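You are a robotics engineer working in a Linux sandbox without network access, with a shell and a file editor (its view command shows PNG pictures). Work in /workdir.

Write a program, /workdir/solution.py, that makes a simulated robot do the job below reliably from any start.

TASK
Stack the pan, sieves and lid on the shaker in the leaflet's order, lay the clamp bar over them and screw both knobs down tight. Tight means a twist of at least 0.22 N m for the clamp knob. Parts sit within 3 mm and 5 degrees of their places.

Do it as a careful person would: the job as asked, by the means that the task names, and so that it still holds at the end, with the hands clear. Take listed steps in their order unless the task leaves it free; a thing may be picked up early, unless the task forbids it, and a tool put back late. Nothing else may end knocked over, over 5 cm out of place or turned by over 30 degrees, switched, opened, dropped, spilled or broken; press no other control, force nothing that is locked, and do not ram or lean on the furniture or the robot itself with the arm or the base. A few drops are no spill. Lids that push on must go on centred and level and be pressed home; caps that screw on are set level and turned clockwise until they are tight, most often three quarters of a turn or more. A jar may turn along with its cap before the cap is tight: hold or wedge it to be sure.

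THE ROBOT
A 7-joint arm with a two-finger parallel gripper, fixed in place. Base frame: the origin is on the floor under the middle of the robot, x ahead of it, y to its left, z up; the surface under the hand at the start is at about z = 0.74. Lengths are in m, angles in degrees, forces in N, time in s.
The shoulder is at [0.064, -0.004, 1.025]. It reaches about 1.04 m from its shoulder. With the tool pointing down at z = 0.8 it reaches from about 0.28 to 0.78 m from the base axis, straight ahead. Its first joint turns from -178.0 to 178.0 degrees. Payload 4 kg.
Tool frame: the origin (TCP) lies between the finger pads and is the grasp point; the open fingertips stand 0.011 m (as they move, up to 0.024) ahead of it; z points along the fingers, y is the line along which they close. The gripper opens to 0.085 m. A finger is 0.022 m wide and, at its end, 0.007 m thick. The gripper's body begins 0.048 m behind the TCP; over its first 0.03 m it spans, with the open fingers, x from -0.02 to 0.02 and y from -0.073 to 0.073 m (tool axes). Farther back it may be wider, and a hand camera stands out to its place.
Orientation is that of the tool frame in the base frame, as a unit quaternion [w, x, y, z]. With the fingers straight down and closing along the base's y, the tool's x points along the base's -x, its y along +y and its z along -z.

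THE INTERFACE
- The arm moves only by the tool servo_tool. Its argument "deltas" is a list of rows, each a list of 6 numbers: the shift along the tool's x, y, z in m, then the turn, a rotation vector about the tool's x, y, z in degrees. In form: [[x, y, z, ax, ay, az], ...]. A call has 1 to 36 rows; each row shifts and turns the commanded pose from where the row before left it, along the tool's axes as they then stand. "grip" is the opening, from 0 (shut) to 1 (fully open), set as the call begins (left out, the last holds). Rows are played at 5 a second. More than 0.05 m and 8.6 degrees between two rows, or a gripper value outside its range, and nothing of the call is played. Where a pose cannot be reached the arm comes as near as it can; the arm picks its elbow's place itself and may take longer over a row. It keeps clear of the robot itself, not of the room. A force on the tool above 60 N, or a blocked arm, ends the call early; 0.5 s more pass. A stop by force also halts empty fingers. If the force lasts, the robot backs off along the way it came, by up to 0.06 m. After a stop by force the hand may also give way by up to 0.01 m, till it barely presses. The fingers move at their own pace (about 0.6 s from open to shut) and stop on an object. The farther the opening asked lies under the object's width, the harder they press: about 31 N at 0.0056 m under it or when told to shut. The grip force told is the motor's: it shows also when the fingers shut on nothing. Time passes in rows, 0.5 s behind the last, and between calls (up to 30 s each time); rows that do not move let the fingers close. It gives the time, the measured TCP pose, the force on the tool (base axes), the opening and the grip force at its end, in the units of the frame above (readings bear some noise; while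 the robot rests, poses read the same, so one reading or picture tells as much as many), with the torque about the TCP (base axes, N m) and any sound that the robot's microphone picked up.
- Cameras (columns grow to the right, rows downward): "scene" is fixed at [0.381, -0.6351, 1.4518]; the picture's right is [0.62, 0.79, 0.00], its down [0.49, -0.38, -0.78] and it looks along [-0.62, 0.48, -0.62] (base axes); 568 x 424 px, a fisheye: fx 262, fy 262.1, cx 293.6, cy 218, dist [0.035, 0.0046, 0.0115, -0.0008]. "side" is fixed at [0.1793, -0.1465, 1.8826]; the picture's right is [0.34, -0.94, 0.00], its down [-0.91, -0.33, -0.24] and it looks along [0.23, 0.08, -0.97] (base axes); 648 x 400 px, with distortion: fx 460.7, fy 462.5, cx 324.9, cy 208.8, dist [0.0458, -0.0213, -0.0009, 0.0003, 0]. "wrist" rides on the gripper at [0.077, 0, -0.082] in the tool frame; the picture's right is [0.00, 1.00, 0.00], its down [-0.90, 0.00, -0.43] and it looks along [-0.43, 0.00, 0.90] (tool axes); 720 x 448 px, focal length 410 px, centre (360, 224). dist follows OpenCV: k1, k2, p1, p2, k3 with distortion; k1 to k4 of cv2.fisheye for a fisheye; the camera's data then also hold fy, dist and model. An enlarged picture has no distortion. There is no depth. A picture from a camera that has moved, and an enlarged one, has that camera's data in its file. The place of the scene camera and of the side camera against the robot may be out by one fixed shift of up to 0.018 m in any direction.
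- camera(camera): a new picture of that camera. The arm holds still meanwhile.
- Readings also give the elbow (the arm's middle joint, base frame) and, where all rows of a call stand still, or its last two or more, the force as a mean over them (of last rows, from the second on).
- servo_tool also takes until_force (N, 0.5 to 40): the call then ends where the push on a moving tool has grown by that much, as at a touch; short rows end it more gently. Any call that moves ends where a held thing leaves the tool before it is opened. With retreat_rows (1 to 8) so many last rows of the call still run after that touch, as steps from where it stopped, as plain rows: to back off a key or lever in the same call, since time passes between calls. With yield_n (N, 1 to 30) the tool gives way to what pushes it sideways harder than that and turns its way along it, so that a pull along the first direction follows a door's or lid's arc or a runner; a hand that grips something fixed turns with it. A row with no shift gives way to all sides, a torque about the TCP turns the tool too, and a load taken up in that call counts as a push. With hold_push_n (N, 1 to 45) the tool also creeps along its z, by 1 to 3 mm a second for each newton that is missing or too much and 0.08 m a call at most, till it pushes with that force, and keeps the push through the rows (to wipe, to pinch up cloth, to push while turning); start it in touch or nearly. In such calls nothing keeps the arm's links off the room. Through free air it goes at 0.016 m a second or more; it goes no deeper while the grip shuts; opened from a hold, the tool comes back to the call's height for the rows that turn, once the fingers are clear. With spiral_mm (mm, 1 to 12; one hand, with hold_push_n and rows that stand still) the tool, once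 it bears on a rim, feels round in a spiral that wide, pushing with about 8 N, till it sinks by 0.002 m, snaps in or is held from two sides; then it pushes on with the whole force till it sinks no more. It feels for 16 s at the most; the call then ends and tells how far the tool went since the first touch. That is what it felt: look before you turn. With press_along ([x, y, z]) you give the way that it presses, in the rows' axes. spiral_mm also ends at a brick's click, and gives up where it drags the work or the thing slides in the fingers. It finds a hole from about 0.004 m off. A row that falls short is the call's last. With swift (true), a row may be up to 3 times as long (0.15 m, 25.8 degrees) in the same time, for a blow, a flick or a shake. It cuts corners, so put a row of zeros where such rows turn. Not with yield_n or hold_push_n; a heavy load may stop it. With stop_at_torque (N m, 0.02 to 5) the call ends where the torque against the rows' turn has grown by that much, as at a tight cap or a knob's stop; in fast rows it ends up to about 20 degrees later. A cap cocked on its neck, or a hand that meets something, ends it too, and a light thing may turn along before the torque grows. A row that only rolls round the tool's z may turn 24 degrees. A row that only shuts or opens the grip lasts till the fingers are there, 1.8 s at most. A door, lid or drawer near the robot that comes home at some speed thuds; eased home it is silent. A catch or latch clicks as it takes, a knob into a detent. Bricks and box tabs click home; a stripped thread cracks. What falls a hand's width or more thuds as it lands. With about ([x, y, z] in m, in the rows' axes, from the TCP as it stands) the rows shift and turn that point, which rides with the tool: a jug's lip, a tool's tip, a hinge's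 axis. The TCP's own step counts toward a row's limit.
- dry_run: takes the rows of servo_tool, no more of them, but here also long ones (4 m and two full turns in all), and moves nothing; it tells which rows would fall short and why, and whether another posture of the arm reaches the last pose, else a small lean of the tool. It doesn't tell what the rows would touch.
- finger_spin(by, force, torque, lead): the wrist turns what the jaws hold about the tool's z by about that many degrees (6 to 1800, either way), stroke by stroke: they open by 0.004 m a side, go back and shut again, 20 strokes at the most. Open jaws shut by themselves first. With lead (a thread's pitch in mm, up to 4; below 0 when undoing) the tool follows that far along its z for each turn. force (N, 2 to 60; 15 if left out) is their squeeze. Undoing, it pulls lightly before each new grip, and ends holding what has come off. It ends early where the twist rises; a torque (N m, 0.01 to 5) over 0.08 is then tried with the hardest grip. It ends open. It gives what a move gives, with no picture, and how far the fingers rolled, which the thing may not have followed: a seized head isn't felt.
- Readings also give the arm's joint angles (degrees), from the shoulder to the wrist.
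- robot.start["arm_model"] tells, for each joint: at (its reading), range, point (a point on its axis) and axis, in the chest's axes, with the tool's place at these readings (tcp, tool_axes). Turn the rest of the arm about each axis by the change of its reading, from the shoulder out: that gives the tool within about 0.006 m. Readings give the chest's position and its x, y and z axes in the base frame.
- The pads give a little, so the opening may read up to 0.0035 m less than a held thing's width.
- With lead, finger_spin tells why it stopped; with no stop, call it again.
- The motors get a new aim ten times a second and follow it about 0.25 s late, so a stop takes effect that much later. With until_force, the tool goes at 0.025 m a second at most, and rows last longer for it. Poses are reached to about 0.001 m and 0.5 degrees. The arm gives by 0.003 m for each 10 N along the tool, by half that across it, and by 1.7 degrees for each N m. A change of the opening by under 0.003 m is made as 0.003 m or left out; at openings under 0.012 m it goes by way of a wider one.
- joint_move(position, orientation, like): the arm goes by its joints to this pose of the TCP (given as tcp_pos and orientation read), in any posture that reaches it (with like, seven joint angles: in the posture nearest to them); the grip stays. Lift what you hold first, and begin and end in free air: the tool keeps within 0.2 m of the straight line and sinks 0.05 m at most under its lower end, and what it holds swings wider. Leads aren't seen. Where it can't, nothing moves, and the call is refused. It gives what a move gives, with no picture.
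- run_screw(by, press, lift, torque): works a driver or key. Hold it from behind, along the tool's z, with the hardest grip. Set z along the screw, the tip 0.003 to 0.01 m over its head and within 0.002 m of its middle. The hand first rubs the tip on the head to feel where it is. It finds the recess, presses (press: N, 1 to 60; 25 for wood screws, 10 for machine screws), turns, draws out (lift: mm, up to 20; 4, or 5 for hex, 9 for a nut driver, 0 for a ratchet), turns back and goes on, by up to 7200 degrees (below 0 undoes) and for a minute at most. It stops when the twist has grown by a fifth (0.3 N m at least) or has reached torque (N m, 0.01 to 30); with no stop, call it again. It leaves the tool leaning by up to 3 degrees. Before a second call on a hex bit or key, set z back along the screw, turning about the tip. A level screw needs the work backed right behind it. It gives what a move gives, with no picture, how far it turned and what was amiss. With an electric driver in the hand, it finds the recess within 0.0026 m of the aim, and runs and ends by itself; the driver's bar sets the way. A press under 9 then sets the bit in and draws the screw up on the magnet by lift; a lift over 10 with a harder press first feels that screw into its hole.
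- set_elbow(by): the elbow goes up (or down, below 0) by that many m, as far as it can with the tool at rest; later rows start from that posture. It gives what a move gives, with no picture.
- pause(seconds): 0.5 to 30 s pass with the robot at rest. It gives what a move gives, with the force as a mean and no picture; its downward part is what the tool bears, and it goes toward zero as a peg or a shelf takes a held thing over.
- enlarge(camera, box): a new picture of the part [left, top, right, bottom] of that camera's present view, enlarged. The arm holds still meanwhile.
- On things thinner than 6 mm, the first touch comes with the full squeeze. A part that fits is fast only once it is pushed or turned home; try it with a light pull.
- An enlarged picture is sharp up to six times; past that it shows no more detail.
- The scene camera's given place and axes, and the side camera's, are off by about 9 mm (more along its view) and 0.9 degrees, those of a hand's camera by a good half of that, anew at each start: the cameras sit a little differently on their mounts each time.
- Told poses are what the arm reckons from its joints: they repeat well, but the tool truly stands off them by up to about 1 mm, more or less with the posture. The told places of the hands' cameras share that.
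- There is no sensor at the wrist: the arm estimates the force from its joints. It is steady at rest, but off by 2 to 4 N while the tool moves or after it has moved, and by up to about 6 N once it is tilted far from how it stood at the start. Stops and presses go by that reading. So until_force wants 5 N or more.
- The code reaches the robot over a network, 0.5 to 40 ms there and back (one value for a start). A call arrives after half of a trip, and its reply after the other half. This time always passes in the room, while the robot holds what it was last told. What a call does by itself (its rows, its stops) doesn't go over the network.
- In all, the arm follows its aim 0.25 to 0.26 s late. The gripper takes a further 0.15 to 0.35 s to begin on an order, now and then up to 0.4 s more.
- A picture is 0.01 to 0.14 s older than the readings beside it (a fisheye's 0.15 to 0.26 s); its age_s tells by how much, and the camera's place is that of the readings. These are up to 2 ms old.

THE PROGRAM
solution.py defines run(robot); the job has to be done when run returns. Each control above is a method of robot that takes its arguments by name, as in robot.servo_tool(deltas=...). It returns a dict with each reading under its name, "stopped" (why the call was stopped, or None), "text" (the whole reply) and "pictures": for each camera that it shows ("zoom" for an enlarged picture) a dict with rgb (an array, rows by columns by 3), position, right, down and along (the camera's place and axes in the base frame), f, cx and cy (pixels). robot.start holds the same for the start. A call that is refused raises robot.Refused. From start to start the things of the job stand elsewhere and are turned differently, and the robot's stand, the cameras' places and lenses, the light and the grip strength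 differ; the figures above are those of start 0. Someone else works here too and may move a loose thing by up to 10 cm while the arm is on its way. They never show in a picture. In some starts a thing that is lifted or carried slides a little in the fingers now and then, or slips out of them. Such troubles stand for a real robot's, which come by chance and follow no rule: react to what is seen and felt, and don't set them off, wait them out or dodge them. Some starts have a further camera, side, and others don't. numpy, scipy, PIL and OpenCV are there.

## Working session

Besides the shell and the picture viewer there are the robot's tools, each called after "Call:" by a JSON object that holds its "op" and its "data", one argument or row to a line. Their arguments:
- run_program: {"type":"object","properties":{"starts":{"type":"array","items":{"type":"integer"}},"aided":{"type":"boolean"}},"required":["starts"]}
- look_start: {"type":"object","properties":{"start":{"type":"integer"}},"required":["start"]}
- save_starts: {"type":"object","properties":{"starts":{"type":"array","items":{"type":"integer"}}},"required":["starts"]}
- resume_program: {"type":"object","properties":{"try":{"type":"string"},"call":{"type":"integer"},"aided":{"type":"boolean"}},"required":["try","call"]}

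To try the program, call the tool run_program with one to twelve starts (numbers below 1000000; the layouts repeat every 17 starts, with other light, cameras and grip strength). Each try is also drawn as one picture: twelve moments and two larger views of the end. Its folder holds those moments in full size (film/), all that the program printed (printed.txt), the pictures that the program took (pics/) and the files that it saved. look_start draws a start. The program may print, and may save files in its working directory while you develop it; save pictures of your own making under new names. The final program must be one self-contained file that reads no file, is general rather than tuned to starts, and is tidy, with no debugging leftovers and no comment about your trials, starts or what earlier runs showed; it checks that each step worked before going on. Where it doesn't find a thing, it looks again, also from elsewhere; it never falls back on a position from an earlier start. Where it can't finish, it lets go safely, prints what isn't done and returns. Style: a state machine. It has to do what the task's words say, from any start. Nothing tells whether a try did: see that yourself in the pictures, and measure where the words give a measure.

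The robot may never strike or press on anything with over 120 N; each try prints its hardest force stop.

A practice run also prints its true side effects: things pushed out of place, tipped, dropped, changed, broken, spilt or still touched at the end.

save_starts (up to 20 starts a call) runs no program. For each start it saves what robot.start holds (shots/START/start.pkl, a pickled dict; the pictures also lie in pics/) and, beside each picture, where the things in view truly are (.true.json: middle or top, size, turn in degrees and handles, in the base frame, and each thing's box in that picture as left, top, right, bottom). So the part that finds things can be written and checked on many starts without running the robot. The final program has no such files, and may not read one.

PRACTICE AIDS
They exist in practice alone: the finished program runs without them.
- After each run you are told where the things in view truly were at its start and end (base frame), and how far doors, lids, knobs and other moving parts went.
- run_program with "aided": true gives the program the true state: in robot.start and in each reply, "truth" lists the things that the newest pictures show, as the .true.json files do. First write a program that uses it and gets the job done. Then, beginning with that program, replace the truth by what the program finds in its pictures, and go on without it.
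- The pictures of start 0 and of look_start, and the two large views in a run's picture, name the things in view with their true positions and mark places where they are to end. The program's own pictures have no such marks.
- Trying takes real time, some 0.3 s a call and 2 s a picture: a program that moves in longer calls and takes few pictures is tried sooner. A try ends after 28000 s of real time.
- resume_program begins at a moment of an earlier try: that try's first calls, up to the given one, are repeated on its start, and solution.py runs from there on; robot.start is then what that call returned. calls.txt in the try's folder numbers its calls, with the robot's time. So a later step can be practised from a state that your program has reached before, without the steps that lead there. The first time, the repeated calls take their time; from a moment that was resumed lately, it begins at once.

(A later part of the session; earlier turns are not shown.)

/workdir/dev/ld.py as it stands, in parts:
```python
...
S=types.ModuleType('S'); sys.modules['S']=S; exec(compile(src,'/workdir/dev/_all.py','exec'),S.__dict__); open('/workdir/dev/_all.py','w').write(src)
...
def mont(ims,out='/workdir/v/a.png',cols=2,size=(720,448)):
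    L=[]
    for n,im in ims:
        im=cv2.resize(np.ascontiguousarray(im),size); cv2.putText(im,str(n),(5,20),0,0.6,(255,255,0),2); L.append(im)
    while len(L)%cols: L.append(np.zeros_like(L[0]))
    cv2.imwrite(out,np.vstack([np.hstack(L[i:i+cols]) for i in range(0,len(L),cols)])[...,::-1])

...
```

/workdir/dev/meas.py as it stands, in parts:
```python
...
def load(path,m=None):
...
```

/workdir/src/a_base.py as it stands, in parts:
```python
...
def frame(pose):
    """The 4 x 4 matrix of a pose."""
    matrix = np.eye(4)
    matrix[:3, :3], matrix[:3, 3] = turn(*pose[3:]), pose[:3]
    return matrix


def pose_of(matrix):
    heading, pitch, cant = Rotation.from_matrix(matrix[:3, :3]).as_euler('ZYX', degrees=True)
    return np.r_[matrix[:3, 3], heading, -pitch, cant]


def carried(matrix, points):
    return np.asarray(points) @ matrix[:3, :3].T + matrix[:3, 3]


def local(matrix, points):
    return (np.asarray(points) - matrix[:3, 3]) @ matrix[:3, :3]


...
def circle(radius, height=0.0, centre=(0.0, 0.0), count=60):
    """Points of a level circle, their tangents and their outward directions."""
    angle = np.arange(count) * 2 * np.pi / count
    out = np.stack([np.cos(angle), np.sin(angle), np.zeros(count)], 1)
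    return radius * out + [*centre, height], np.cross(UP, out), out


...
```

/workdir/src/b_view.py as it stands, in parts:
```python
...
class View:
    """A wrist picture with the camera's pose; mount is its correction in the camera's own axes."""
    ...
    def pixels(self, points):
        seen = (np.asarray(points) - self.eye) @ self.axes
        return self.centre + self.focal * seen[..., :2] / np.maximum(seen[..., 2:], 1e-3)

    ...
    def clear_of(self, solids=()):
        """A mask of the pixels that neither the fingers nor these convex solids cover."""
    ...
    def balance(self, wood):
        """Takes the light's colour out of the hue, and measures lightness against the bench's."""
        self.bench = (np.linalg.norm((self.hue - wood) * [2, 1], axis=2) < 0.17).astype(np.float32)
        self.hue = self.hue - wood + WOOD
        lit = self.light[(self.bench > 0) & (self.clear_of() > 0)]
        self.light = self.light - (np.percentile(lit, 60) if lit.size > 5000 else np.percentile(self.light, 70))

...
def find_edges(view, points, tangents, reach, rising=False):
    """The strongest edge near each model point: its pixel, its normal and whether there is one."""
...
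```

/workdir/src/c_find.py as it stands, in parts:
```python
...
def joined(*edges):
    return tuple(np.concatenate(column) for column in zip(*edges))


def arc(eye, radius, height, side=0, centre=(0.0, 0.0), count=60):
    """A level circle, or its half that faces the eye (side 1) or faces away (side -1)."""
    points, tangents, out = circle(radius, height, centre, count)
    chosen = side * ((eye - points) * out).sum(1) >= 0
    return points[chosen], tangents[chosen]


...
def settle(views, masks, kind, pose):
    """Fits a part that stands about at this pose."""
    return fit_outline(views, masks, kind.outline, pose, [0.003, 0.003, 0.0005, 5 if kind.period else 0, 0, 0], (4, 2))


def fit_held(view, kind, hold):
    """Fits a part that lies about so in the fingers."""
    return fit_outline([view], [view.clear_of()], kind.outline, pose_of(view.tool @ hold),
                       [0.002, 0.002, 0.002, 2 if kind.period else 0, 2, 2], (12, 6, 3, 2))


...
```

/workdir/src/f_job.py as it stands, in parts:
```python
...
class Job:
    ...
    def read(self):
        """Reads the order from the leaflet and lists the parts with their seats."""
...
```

```bash
cd /workdir && grep -v "found\|CHOOSE" runs/012_start2/out.txt | sed -n 24,135p | cut -c1-200
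```

```text
  mount [5.8 2.5 6. ] [ 0.2 -0.3  0. ] 0.7396780624333517 [ 388.9 -100.   739.7   89.9    0.     0. ] [636.  132.  739.7   4.5   0.    0. ]
READ 
   #23 servo 25  t59 [ 456.2  118.3 1159.3    5.    47.7   -0.2] g85.0 [ 0.8 -1.3 -0.6] [-25 -21 -35 116 -10  33  -2]  
   #24 servo 3  t60 [ 456.7  117.6 1159.3    4.1   48.1    0.4] g85.0 [ 0.4 -1.   0.2] [-26 -21 -35 116 -10  33  -3]  
   #25 pic 10
LOCATE pan
   #26 servo 4 {'grip': 0.23529411764705882} t66 [ 456.7  117.6 1159.3    4.1   48.1    0.4] g19.5 [ 0.7 -1.   0.1] [-26 -21 -35 116 -10  33  -3]  
   #27 servo 16  t70 [549.5 140.2 852.7  11.9  -9.9  -0.1] g19.5 [ 0.7 -1.3  1. ] [ -5  52 -41  76  30  73 -26]  
   #28 pic 11
PICK pan
   #29 servo 5  t73 [543.7 141.5 816.7  11.9  -9.9  -0.1] g19.5 [ 0.1 -0.8  0.1] [ -4  54 -39  79  31  68 -27]  
   #30 servo 11 {'until_force': 10} t75 [537.  139.6 777.2  11.9  -9.9  -0.1] g19.5 [-0.1  0.8  1.5] [ -4  56 -38  82  33  63 -29]  
   #31 servo 4 {'grip': 0.0} t77 [537.  139.6 777.2  11.9 -10.    0. ] g3.9 [-0.1  1.   1.2] [ -4  57 -38  82  33  63 -29]  
   #32 servo 5  t79 [536.2 139.6 792.   11.9  -9.9  -0. ] g3.9 [ 1.4 -0.1 -3.6] [ -5  55 -39  82  32  65 -29]  
   #33 servo 7  t81 [551.  143.  855.4  11.9  -9.9  -0. ] g3.9 [ 0.9  0.  -4.1] [ -5  52 -41  76  30  74 -26]  
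   #34 pic 12
  held [  3.3 -38.5 -37.4 -12.    9.7   2.1] -> [  2.2 -38.3 -38.1 -12.    8.2   1.6] 0.71
CARRY pan
   #35 servo 10  t84 [ 552.4  143.4 1040.4   11.7  -10.2   -0.2] g3.9 [ 0.7 -0.4 -4.4] [ -2  43 -43  55  24 101 -21]  
   #36 servo 17  t88 [ 421.3  -80.5 1037.9  -54.2   -8.5    0.3] g3.9 [ 1.6  0.7 -0.9] [-42  17 -34  91   3  80 -45]  
   #37 servo 9  t90 [421.7 -80.2 860.4 -54.2  -8.1  -0. ] g3.9 [-0.2 -1.4  0.1] [-38  31 -30 110  12  50 -52]  
   #38 pic 13
  held [  2.2 -38.3 -38.1 -12.    8.2   1.6] -> [  1.  -37.6 -38.6 -11.9   5.2   4. ] 0.58
   #39 servo 6  t92 [423.1 -79.8 843.2 -54.6  -6.   -3. ] g3.9 [ 0.5 -1.  -0.2] [-33  32 -27 110  16  48 -57]  
   #40 pic 14
  held [  1.  -37.6 -38.6 -11.9   5.2   4. ] -> [  1.1 -36.9 -37.8 -11.8   4.5   4.4] 0.57
   #41 servo 3  t93 [421.5 -78.7 842.6 -54.6  -5.3  -3.1] g3.9 [ 1.  -2.1 -0.9] [-32  32 -26 111  16  47 -58]  
SEAT pan
   #42 servo 4  t95 [421.8 -78.9 839.8 -54.3  -5.3  -3.5] g3.9 [ 1.  -1.2 -0.5] [-32  32 -26 111  17  47 -58]  
   #43 servo 10 {'until_force': 6} t97 [422.4 -79.3 834.2 -54.8  -5.3  -3.4] g3.9 [ 0.7 -0.6  1.1] [-31  33 -25 111  17  46 -58]  stopped in row 7: the force on the tool changed by as much as was aske
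   #44 servo 4 {'grip': 0.23529411764705882} t98 [422.3 -79.3 834.2 -54.8  -5.3  -3.4] g19.9 [ 0.6 -0.7  1.2] [-31  33 -25 111  17  46 -58]  
  seat err [   0.3    0.     3.  -360.2   -0.     0. ]
VERIFY pan
   #45 servo 7  t100 [422.  -79.4 893.9 -54.8  -5.3  -3.4] g19.9 [ 0.7 -1.2 -1.8] [-33  27 -28 107  13  56 -55]  
   #46 pic 15
  verify err [  -2.1    2.2   -4.5 -360.2   -4.8   -0.6]
LOCATE purple sieve
   #47 servo 4 {'grip': 0.23529411764705882} t102 [422.  -79.4 893.8 -54.8  -5.3  -3.4] g19.9 [ 0.8 -1.2 -1.7] [-33  27 -28 107  13  56 -55]  
   #48 servo 8  t104 [ 422.1  -79.  1040.2  -54.8   -5.3   -3.4] g19.9 [ 1.1 -1.  -2. ] [-36  17 -30  91   7  81 -50]  
   #49 servo 25  t110 [ 249.   261.3 1039.1   47.5   -0.    -0.1] g19.9 [ 2.9 -1.6 -1. ] [ -4  10 -66 103  10  73 -17]  
   #50 servo 10  t112 [248.9 261.8 854.5  47.1  -0.    0. ] g19.9 [ 1.  -0.1  0.9] [ 18  28 -49 124  33  41 -41]  
   #51 pic 16
PICK purple sieve
   #52 servo 5  t114 [248.8 262.8 817.2  47.6  -0.1   0. ] g19.9 [ 0.8 -0.2  0.3] [ 23  32 -42 126  39  35 -47]  
   #53 servo 11 {'until_force': 10} t117 [248.4 262.8 777.1  47.6  -0.    0. ] g19.9 [ 1.4 -0.3  0. ] [ 29  37 -35 128  48  28 -54]  
   #54 servo 4 {'grip': 0.0} t119 [248.4 262.8 777.2  47.6  -0.    0. ] g3.9 [ 1.3 -0.4  0.1] [ 29  37 -35 128  48  28 -54]  
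   #55 servo 5  t121 [249.5 262.4 791.1  47.    0.    0.1] g3.9 [ 0.3  0.6 -2.7] [ 26  36 -38 128  44  30 -52]  
   #56 servo 7  t122 [247.7 262.7 857.1  47.5   0.2   0.1] g3.9 [ 0.1 -1.6 -1.4] [ 17  28 -49 124  32  41 -40]  
   #57 pic 17
  held [ -0.2 -38.8 -36.4 -47.6  -0.    0. ] -> [ -0.7 -40.5 -40.3 -47.6   0.3  -2.2] 0.72
CARRY purple sieve
   #58 servo 11  t126 [ 248.1  262.9 1069.7   47.6    0.1   -0. ] g3.9 [ 0.4 -0.7 -2.7] [ -6   8 -67  99   8  78 -15]  
   #59 servo 31  t132 [ 427.4  -95.4 1070.1  -84.2    1.5    1.7] g3.9 [ 1.7  1.7 -2. ] [-36  10 -26  92   5  77 -75]  
   #60 servo 10  t135 [427.7 -95.4 882.  -84.8   1.5   1.7] g3.9 [ 0.7 -0.7  0.6] [-32  23 -23 115  15  43 -85]  
   #61 pic 18
  held [ -0.7 -40.5 -40.3 -47.6   0.3  -2.2] -> [ -2.9 -43.4 -45.5 -47.6   0.3  -5.4] 0.49
   #62 servo 4  t136 [429.5 -95.7 874.4 -84.4   3.7   3.8] g3.9 [0.6 0.4 0.9] [-30  22 -22 118  17  38 -88]  
   #63 pic 19
  held [ -2.9 -43.4 -45.5 -47.6   0.3  -5.4] -> [ -3.1 -43.8 -46.  -47.6   1.3  -6.2] 0.55
   #64 servo 3  t138 [427.3 -96.7 875.3 -84.9   3.6   5.3] g3.9 [ 1.5  0.1 -1.3] [-30  21 -22 119  17  36 -88]  
SEAT purple sieve
   #65 servo 4  t139 [428.7 -96.2 873.4 -84.4   3.6   5.3] g3.9 [ 1.  -0.1 -0.5] [-30  22 -22 119  17  36 -87]  
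   #66 servo 10 {'until_force': 6} t142 [428.  -95.7 861.  -84.3   4.    5. ] g3.9 [2.2 0.5 0.8] [-29  23 -20 120  19  34 -89]  
   #67 servo 4 {'grip': 0.23529411764705882} t143 [428.1 -95.7 861.  -84.3   4.    5. ] g19.9 [2.2 0.4 1.3] [-29  23 -20 120  19  34 -89]  
  seat err [  -0.2    0.1   -3.4 -359.7    0.3    0.1]
VERIFY purple sieve
   #68 servo 7  t145 [427.6 -95.1 921.4 -84.3   4.    5. ] g19.9 [ 0.4  0.1 -2.4] [-33  17 -25 115  14  45 -84]  
   #69 pic 20
  verify err [   3.5   -1.9    2.8 -359.7    0.1    4.6]
LOCATE blue sieve
   #70 servo 4 {'grip': 0.23529411764705882} t147 [427.5 -95.  921.3 -84.3   4.    5. ] g19.9 [ 0.5  0.1 -2.5] [-33  17 -25 115  14  45 -84]  
   #71 servo 4  t148 [428.4 -95.8 949.2 -84.3   4.    5. ] g19.9 [ 0.9 -1.2 -2.6] [-34  14 -26 112  11  50 -82]  
   #72 servo 21  t153 [558.8   5.5 949.5  -4.2   0.1   0.1] g19.9 [-0.8 -2.  -0.7] [-24  37 -43  83  26  70 -26]  
   #73 servo 6  t155 [557.9   6.  854.4  -3.7  -0.1   0.1] g19.9 [ 0.2 -0.3  0.6] [-23  44 -39  91  31  57 -30]  
   #74 pic 21
PICK blue sieve
   #75 servo 5  t157 [557.7   8.1 814.6  -3.2   0.1  -0.2] g19.9 [ 1.4 -0.3  0.5] [-21  47 -36  93  34  52 -32]  
   #76 servo 11 {'until_force': 10} t159 [558.2   7.6 773.7  -3.7   0.   -0.2] g19.9 [ 0.4 -1.8  0.7] [-19  50 -33  94  36  47 -34]  
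   #77 servo 4 {'grip': 0.0} t161 [558.3   7.7 774.1  -3.7  -0.1  -0. ] g3.9 [ 0.6 -1.4  0.6] [-19  50 -34  94  36  47 -34]  
   #78 servo 5  t163 [557.9   7.6 788.8  -3.7  -0.2  -0. ] g3.9 [ 0.5 -1.4 -1.6] [-20  49 -35  94  36  49 -33]  
   #79 servo 7  t165 [557.6   8.3 853.8  -3.6   0.1   0. ] g3.9 [ 0.  -1.6 -2.6] [-22  43 -38  91  31  56 -30]  
   #80 pic 22
  held [ -0.  -38.2 -35.8   3.7  -0.    0. ] -> [ -0.5 -38.8 -34.9   3.7  -1.1  -0.2] 0.71
CARRY blue sieve
   #81 servo 5  t167 [557.2   8.6 919.7  -3.6   0.1   0. ] g3.9 [ 2.   0.1 -2.6] [-24  39 -42  86  27  66 -27]  
   #82 servo 20  t171 [427.9 -98.6 919.3 -87.4   1.1   0.4] g3.9 [ 1.2  1.3 -1.1] [-32  20 -22 110  10  52 -83]  
   #83 servo 3  t172 [427.4 -98.3 894.8 -87.9   1.    0.5] g3.9 [ 0.6 -1.6 -0.7] [-32  22 -22 112  13  47 -86]  
   #84 pic 23
  held [ -0.5 -38.8 -34.9   3.7  -1.1  -0.2] -> [ -2.6 -39.6 -38.4   3.6  -4.1   0.7] 0.59
   #85 servo 5  t174 [428.4 -98.6 882.8 -87.8   4.1  -0.6] g3.9 [ 2.9 -1.   0.8] [-27  24 -20 113  17  46 -91]  
   #86 pic 24
  held [ -2.6 -39.6 -38.4   3.6  -4.1   0.7] -> [ -3.2 -40.7 -40.2   3.7  -4.5  -1.3] 0.57
   #87 servo 3  t175 [428.6 -98.1 886.5 -87.5   4.5   1.3] g3.9 [ 1.9 -1.9 -0.1] [-27  22 -20 114  17  44 -91]  
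   #88 pic 25
  held [ -3.2 -40.7 -40.2   3.7  -4.5  -1.3] -> [ -3.  -40.8 -40.3   3.7  -4.   -1.1] 0.55
   #89 servo 3  t176 [429.2 -99.  885.3 -88.    4.1   1.7] g3.9 [ 1.1 -0.8 -0.1] [-28  22 -20 114  16  43 -91]  
SEAT blue sieve
   #90 servo 3  t178 [428.8 -98.1 884.2 -87.5   3.8   1.3] g3.9 [ 1.3 -1.1  0.6] [-28  22 -20 114  16  44 -90]  
   #91 servo 11 {'until_force': 6} t180 [429.5 -99.3 873.9 -88.    3.8   1.5] g3.9 [ 1.3 -0.8  4.3] [-28  24 -20 115  17  42 -91]  
   #92 servo 4 {'grip': 0.23529411764705882} t182 [429.4 -99.5 872.  -88.    3.8   1.5] g19.9 [ 1.8 -0.2  0.7] [-27  24 -20 115  17  41 -91]  
  seat err [   0.9   -0.4   -1.2 -360.2   -0.1    0.1]
VERIFY blue sieve
   #93 servo 6  t184 [429.3 -99.3 931.9 -88.    3.8   1.5] g19.9 [ 1.8 -0.5 -1.8] [-29  18 -21 110  12  52 -86]  
   #94 pic 26
  verify err [   2.3    0.1   -1.  -360.2    4.6    6.8]
LOCATE green sieve
   #95 servo 4 {'grip': 0.23529411764705882} t185 [429.2 -99.3 931.8 -88.    3.8   1.5] g19.9 [ 1.6 -0.7 -1.8] [-29  18 -21 110  12  52 -86]  
   #96 servo 4  t187 [428.7 -99.3 980.1 -88.    3.8   1.5] g19.9 [ 1.1 -1.2 -1.7] [-30  14 -21 105  10  60 -84]  
   #97 servo 28  t193 [515.3 290.3 979.5  28.6   0.1   0.1] g19.9 [ 2.1 -2.4 -2.1] [  9  42 -48  70  30  80 -25]  
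   #98 servo 7  t195 [514.9 291.  856.4  28.6  -0.1   0. ] g19.9 [ 0.6  0.6 -0.7] [  9  50 -45  81  37  64 -31]  
   #99 pic 27
PICK green sieve
```

View /workdir/runs/012_start2/film.png

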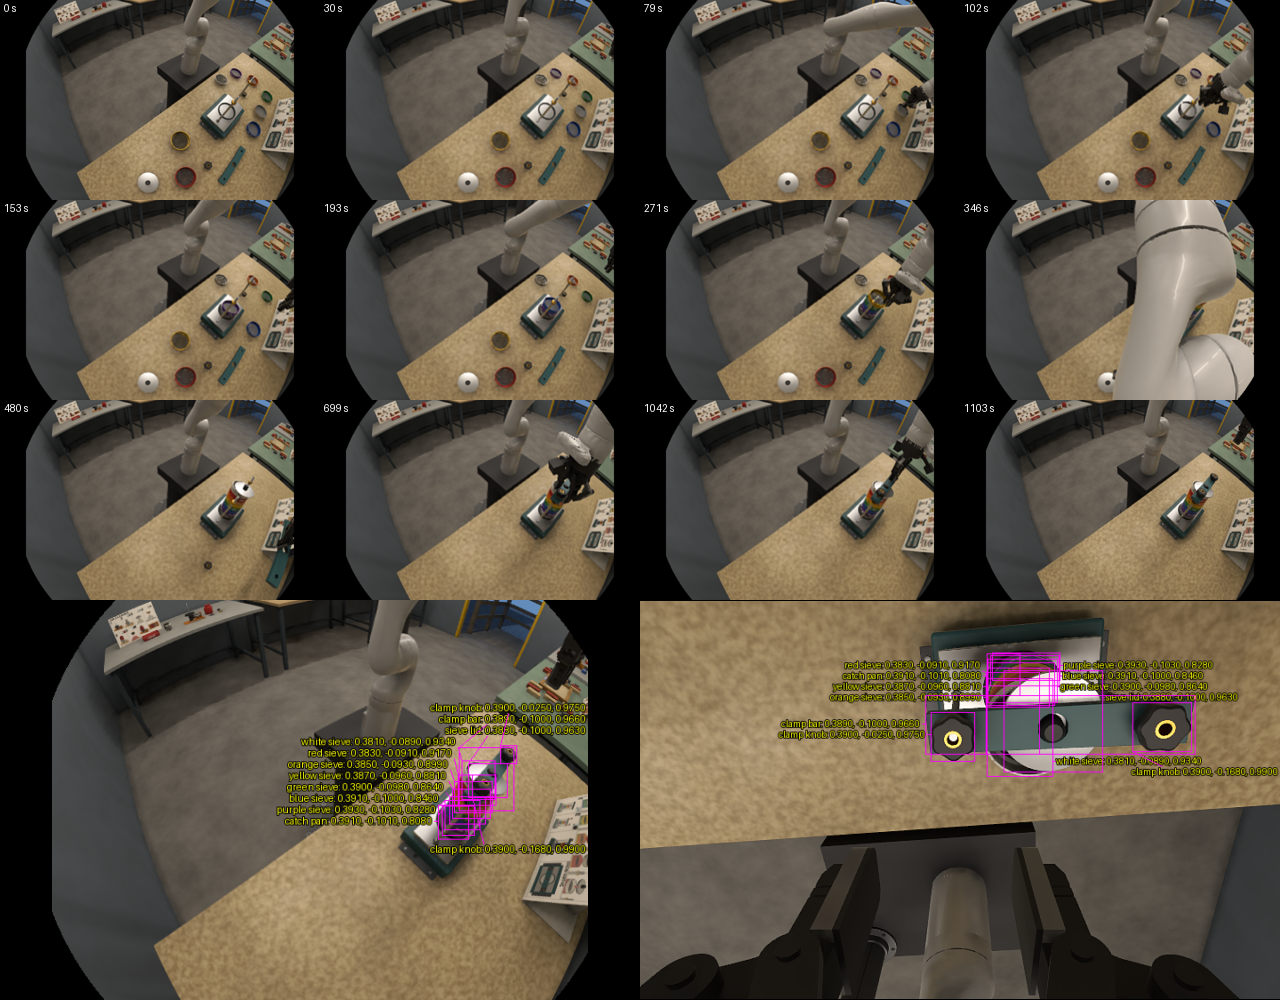

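```bash
cd /workdir/dev && cat >> ld.py <<'E'
class Run:
    def __init__(s,name):
        s.dir=glob.glob(f'/workdir/runs/{name}')[0]; s.log=pickle.load(open(s.dir+'/log.pkl','rb'))
        s.files=[f for f in sorted(glob.glob(s.dir+'/pics/*_wrist.png')+glob.glob(s.dir+'/pics/*_zoom.png'),key=lambda f:int(f.split('/')[-1].split('_')[0])) if '/000_' not in f]
        s.files=s.files[-len(s.log):]; s.last=s.log[-1]
    def view(s,i):
        e=s.log[i]; p=dict(e['pic']); p['rgb']=cv2.imread(s.files[i])[...,::-1].copy()
        v=S.View(p,e['tool'],e['gap'],s.last['mount']); v.balance(s.last['wood']); return v
def draw(v,items,k=1,gamma=0.75):
    im=cv2.resize((255*(v.rgb/255.)**gamma).astype('u1'),None,fx=k,fy=k,interpolation=cv2.INTER_CUBIC)
    for (o,p),c in zip(items,[(255,0,255),(0,255,0),(0,255,255),(255,0,0)]*5):
        if p is None: continue
        M=S.frame(p)
        for q in v.pixels(S.carried(M,o(S.local(M,v.eye))[0])): cv2.circle(im,tuple(int(a) for a in ((q.clip(-1e4,1e4)+.5)*k-.5).round()),1,c,-1)
    return im
def f(p): return np.r_[np.array(p[:3])*1000,p[3:]].round(1)
E
cat > t19.py <<'E'
from ld import *
r=Run('012_start2'); ims=[]
for i,h in ((12,12),(13,12),(17,17),(18,17),(22,22),(23,22)):
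    v=r.view(i); hold=r.log[h]['hold']
    p,s=S.fit_held(v,S.SIEVE,hold)
    print(i,f(S.pose_of(np.linalg.inv(v.tool)@S.frame(p))),s,[ (t['centre'],t['tilt']) for t in r.log[i]['truth'] if r.log[i]['part'] in t['name']],f(p))
    x0=30 if hold[1,3]>0 else 320
    ims.append((i,draw(v,[(S.sieve_outline,S.pose_of(v.tool@hold)),(S.sieve_outline,p)],2)[280:896,2*x0:2*x0+740]))
mont(ims,cols=3,size=(666,554))
E
python3 t19.py
```

```text
12 [  2.2 -38.3 -38.1 -12.    8.2   1.6] 0.7105263157894737 [([0.556, 0.106, 0.831], 0)] [554.6 104.6 817.5   0.   -1.5  -0.5]
13 [  1.4 -37.7 -38.7 -12.    7.7   3.2] 0.6363636363636364 [([0.39, -0.1, 0.836], 2)] [388.8 -99.  821.9 -66.   -0.3   1.5]
17 [ -0.7 -40.5 -40.3 -47.6   0.3  -2.2] 0.717948717948718 [([0.277, 0.239, 0.833], 0)] [277.1 234.9 816.8  -0.1   0.4  -2.1]
18 [ -0.5 -40.9 -41.4 -47.6   1.7  -1.7] 0.6666666666666666 [([0.392, -0.1, 0.856], 3)] [ 388.2  -99.6  839.4 -132.4    1.4    0.6]
22 [ -0.5 -38.8 -34.9   3.7  -1.1  -0.2] 0.7066666666666667 [([0.556, -0.029, 0.832], 0)] [554.8 -30.4 818.9   0.1  -1.   -0.2]
23 [ -1.5 -38.5 -37.2   3.6  -2.8  -0.5] 0.5733333333333334 [([0.391, -0.1, 0.873], 1)] [389.2 -98.8 857.3 -84.2  -1.8  -0.1]
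```

View /workdir/v/a.png

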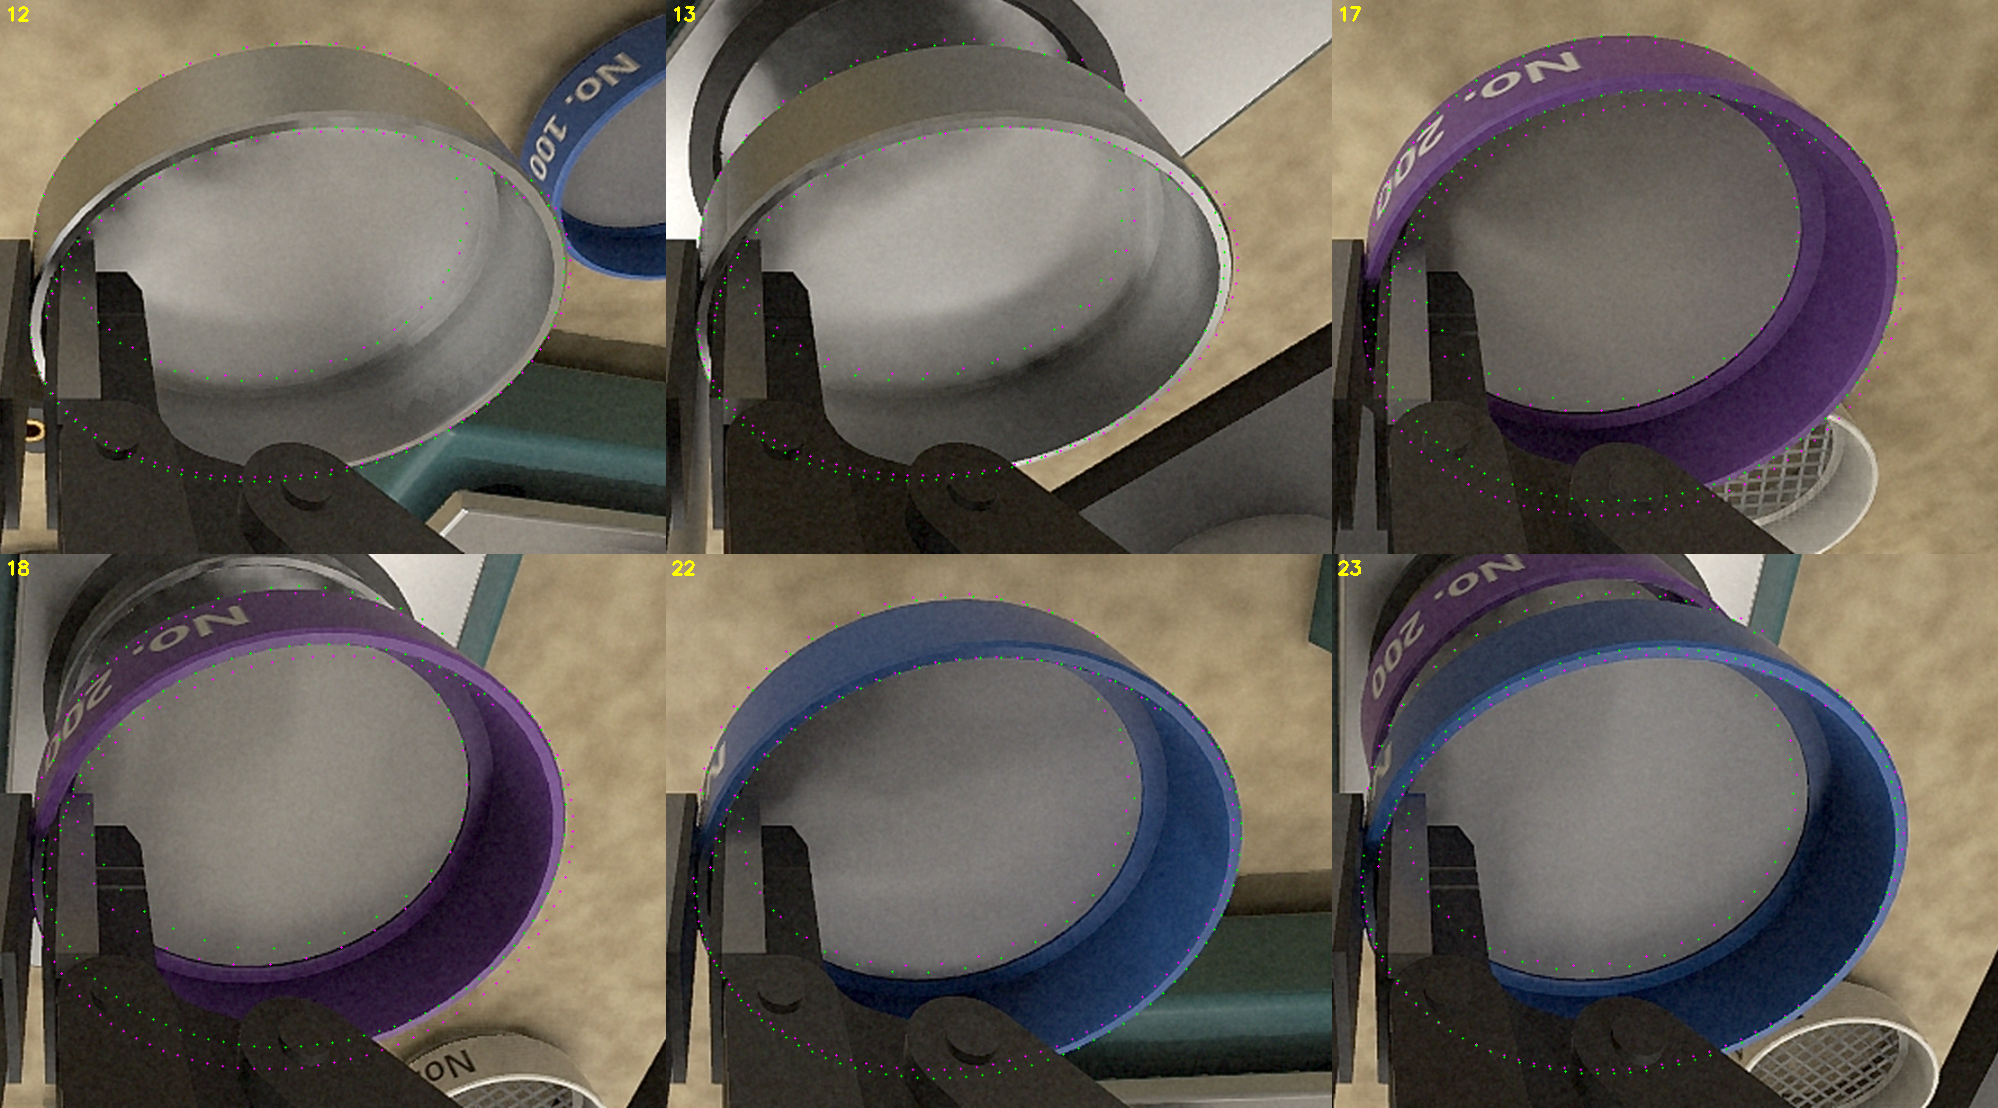

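```bash
cd /workdir/dev && cat > t20.py <<'E'
from ld import *
r=Run('012_start2')
items=[]
for i,e in enumerate(r.log):
    if e['state']=='LOCATE' and ('sieve' in e['part'] or e['part']=='pan'):
        t=[t for t in e['truth'] if e['part'] in t['name']]
        if t and t[0]['tilt']==0: items.append((i,r.view(i),np.array(t[0]['centre'][:2]),e['part']))
print([(i,n) for i,_,_,n in items])
z=0.74
def arcs(eye,d):
    m,t=S.arc(eye,d[6],d[7],count=90); at=m+(eye-m)*(0.025-0.007)/(eye[2]-0.007); sh=np.linalg.norm(at[:,:2],axis=1)<0.035
    return [S.arc(eye,d[0],d[1],-1,count=90),S.arc(eye,d[2],d[3],1,count=90),S.arc(eye,d[4],d[5],1,count=90),(m[sh],t[sh])]
d=np.array([0.0398,0.0244,0.0374,0.025,0.040,0.007,0.0342,0.006]); d0=d.copy()
its=[it for it in items if it[3]!='pan']
C=np.array([S.settle([v],[v.clear_of()],S.SIEVE,[*c,z,0,0,0])[0][:2] for _,v,c,_ in its])
for reach in (4,2,2):
    ms=[]
    for k,(i,v,c,n) in enumerate(its):
        o=np.r_[C[k],z]
        for a,(P,T) in enumerate(arcs(v.eye-o,d)):
            e,nn,fo=S.find_edges(v,P+o,T,reach); ok=fo&(v.read(v.clear_of(),P+o)>0.9)
            u=P[ok].copy(); u[:,2]=0; u/=np.linalg.norm(u,axis=1,keepdims=True); ms.append((k,a,v,u,e[ok],nn[ok]))
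    def res(x,split=False):
        d=x[:8]; C=x[8:].reshape(-1,2)
        L=[((v.pixels(u*d[2*a]+[*C[k],z+d[2*a+1]])-e)*nn).sum(1) for k,a,v,u,e,nn in ms]
        if split: return L
        return np.r_[np.concatenate(L),(d[3]-0.025)*1e5]
    x=S.least_squares(res,np.r_[d,C.ravel()],loss='cauchy',f_scale=0.3,x_scale=1e-3).x; d=x[:8]; C=x[8:].reshape(-1,2)
    print(d*1000)
L=res(x,True)
for k,(i,v,c,n) in enumerate(its): print(n,(C[k]-c)*1000,[(round(float(np.median(L[4*k+a])),2),round(float(np.median(np.abs(L[4*k+a]))),2)) for a in range(4)])
ims=[]
for k,(i,v,c,n) in enumerate(its[:6]):
    im=draw(v,[(lambda eye:S.joined(*arcs(eye,d)),np.r_[C[k],z,0,0,0])],3); q=(v.pixels(np.r_[C[k],z+0.012])*3).astype(int)
    ims.append((n,im[max(q[1]-330,0):q[1]+330,q[0]-330:q[0]+330]))
mont(ims,cols=3,size=(660,660))
E
python3 t20.py
```

```text
[(11, 'pan'), (16, 'purple sieve'), (21, 'blue sieve'), (27, 'green sieve'), (28, 'green sieve'), (34, 'yellow sieve'), (38, 'orange sieve'), (44, 'red sieve'), (45, 'red sieve'), (47, 'red sieve'), (52, 'white sieve')]
[39.9306 23.8747 37.8922 25.     39.8505  6.2833 33.6942  7.7162]
[39.975  23.9661 37.9419 25.     39.8861  6.2654 33.7108  7.6369]
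[39.981  23.9589 37.9511 25.     39.893   6.2749 33.7117  7.6262]
purple sieve [-0.2262 -1.1656] [(0.07, 0.07), (0.07, 0.11), (-0.45, 0.45), (0.05, 0.05)]
blue sieve [0.4835 0.3815] [(-0.14, 0.6), (0.01, 0.34), (0.15, 0.72), (-0.22, 1.11)]
green sieve [-0.5303 -0.6348] [(0.25, 0.26), (0.08, 0.22), (-0.86, 0.86), (-0.12, 0.13)]
green sieve [-1.2501 -0.8056] [(0.11, 0.13), (0.09, 0.13), (-0.82, 1.06), (-0.14, 0.15)]
yellow sieve [-1.2925  0.8164] [(-0.31, 0.31), (-0.05, 0.23), (0.09, 0.13), (0.52, 0.52)]
orange sieve [-0.7893 -1.384 ] [(-0.08, 0.12), (-0.12, 0.2), (0.05, 0.09), (0.18, 0.35)]
red sieve [-0.8319  0.8019] [(-0.02, 0.08), (-0.12, 0.27), (-0.03, 0.12), (-0.14, 0.57)]
red sieve [-0.6231 -1.2613] [(-0.06, 0.28), (0.36, 0.44), (0.05, 0.68), (-0.02, 0.9)]
red sieve [-0.988   0.6649] [(-0.14, 0.15), (-0.42, 0.42), (-0.06, 0.15), (-0.3, 0.7)]
white sieve [-0.9697 -0.4016] [(-0.06, 0.15), (0.07, 0.16), (0.04, 0.09), (0.88, 0.91)]
```

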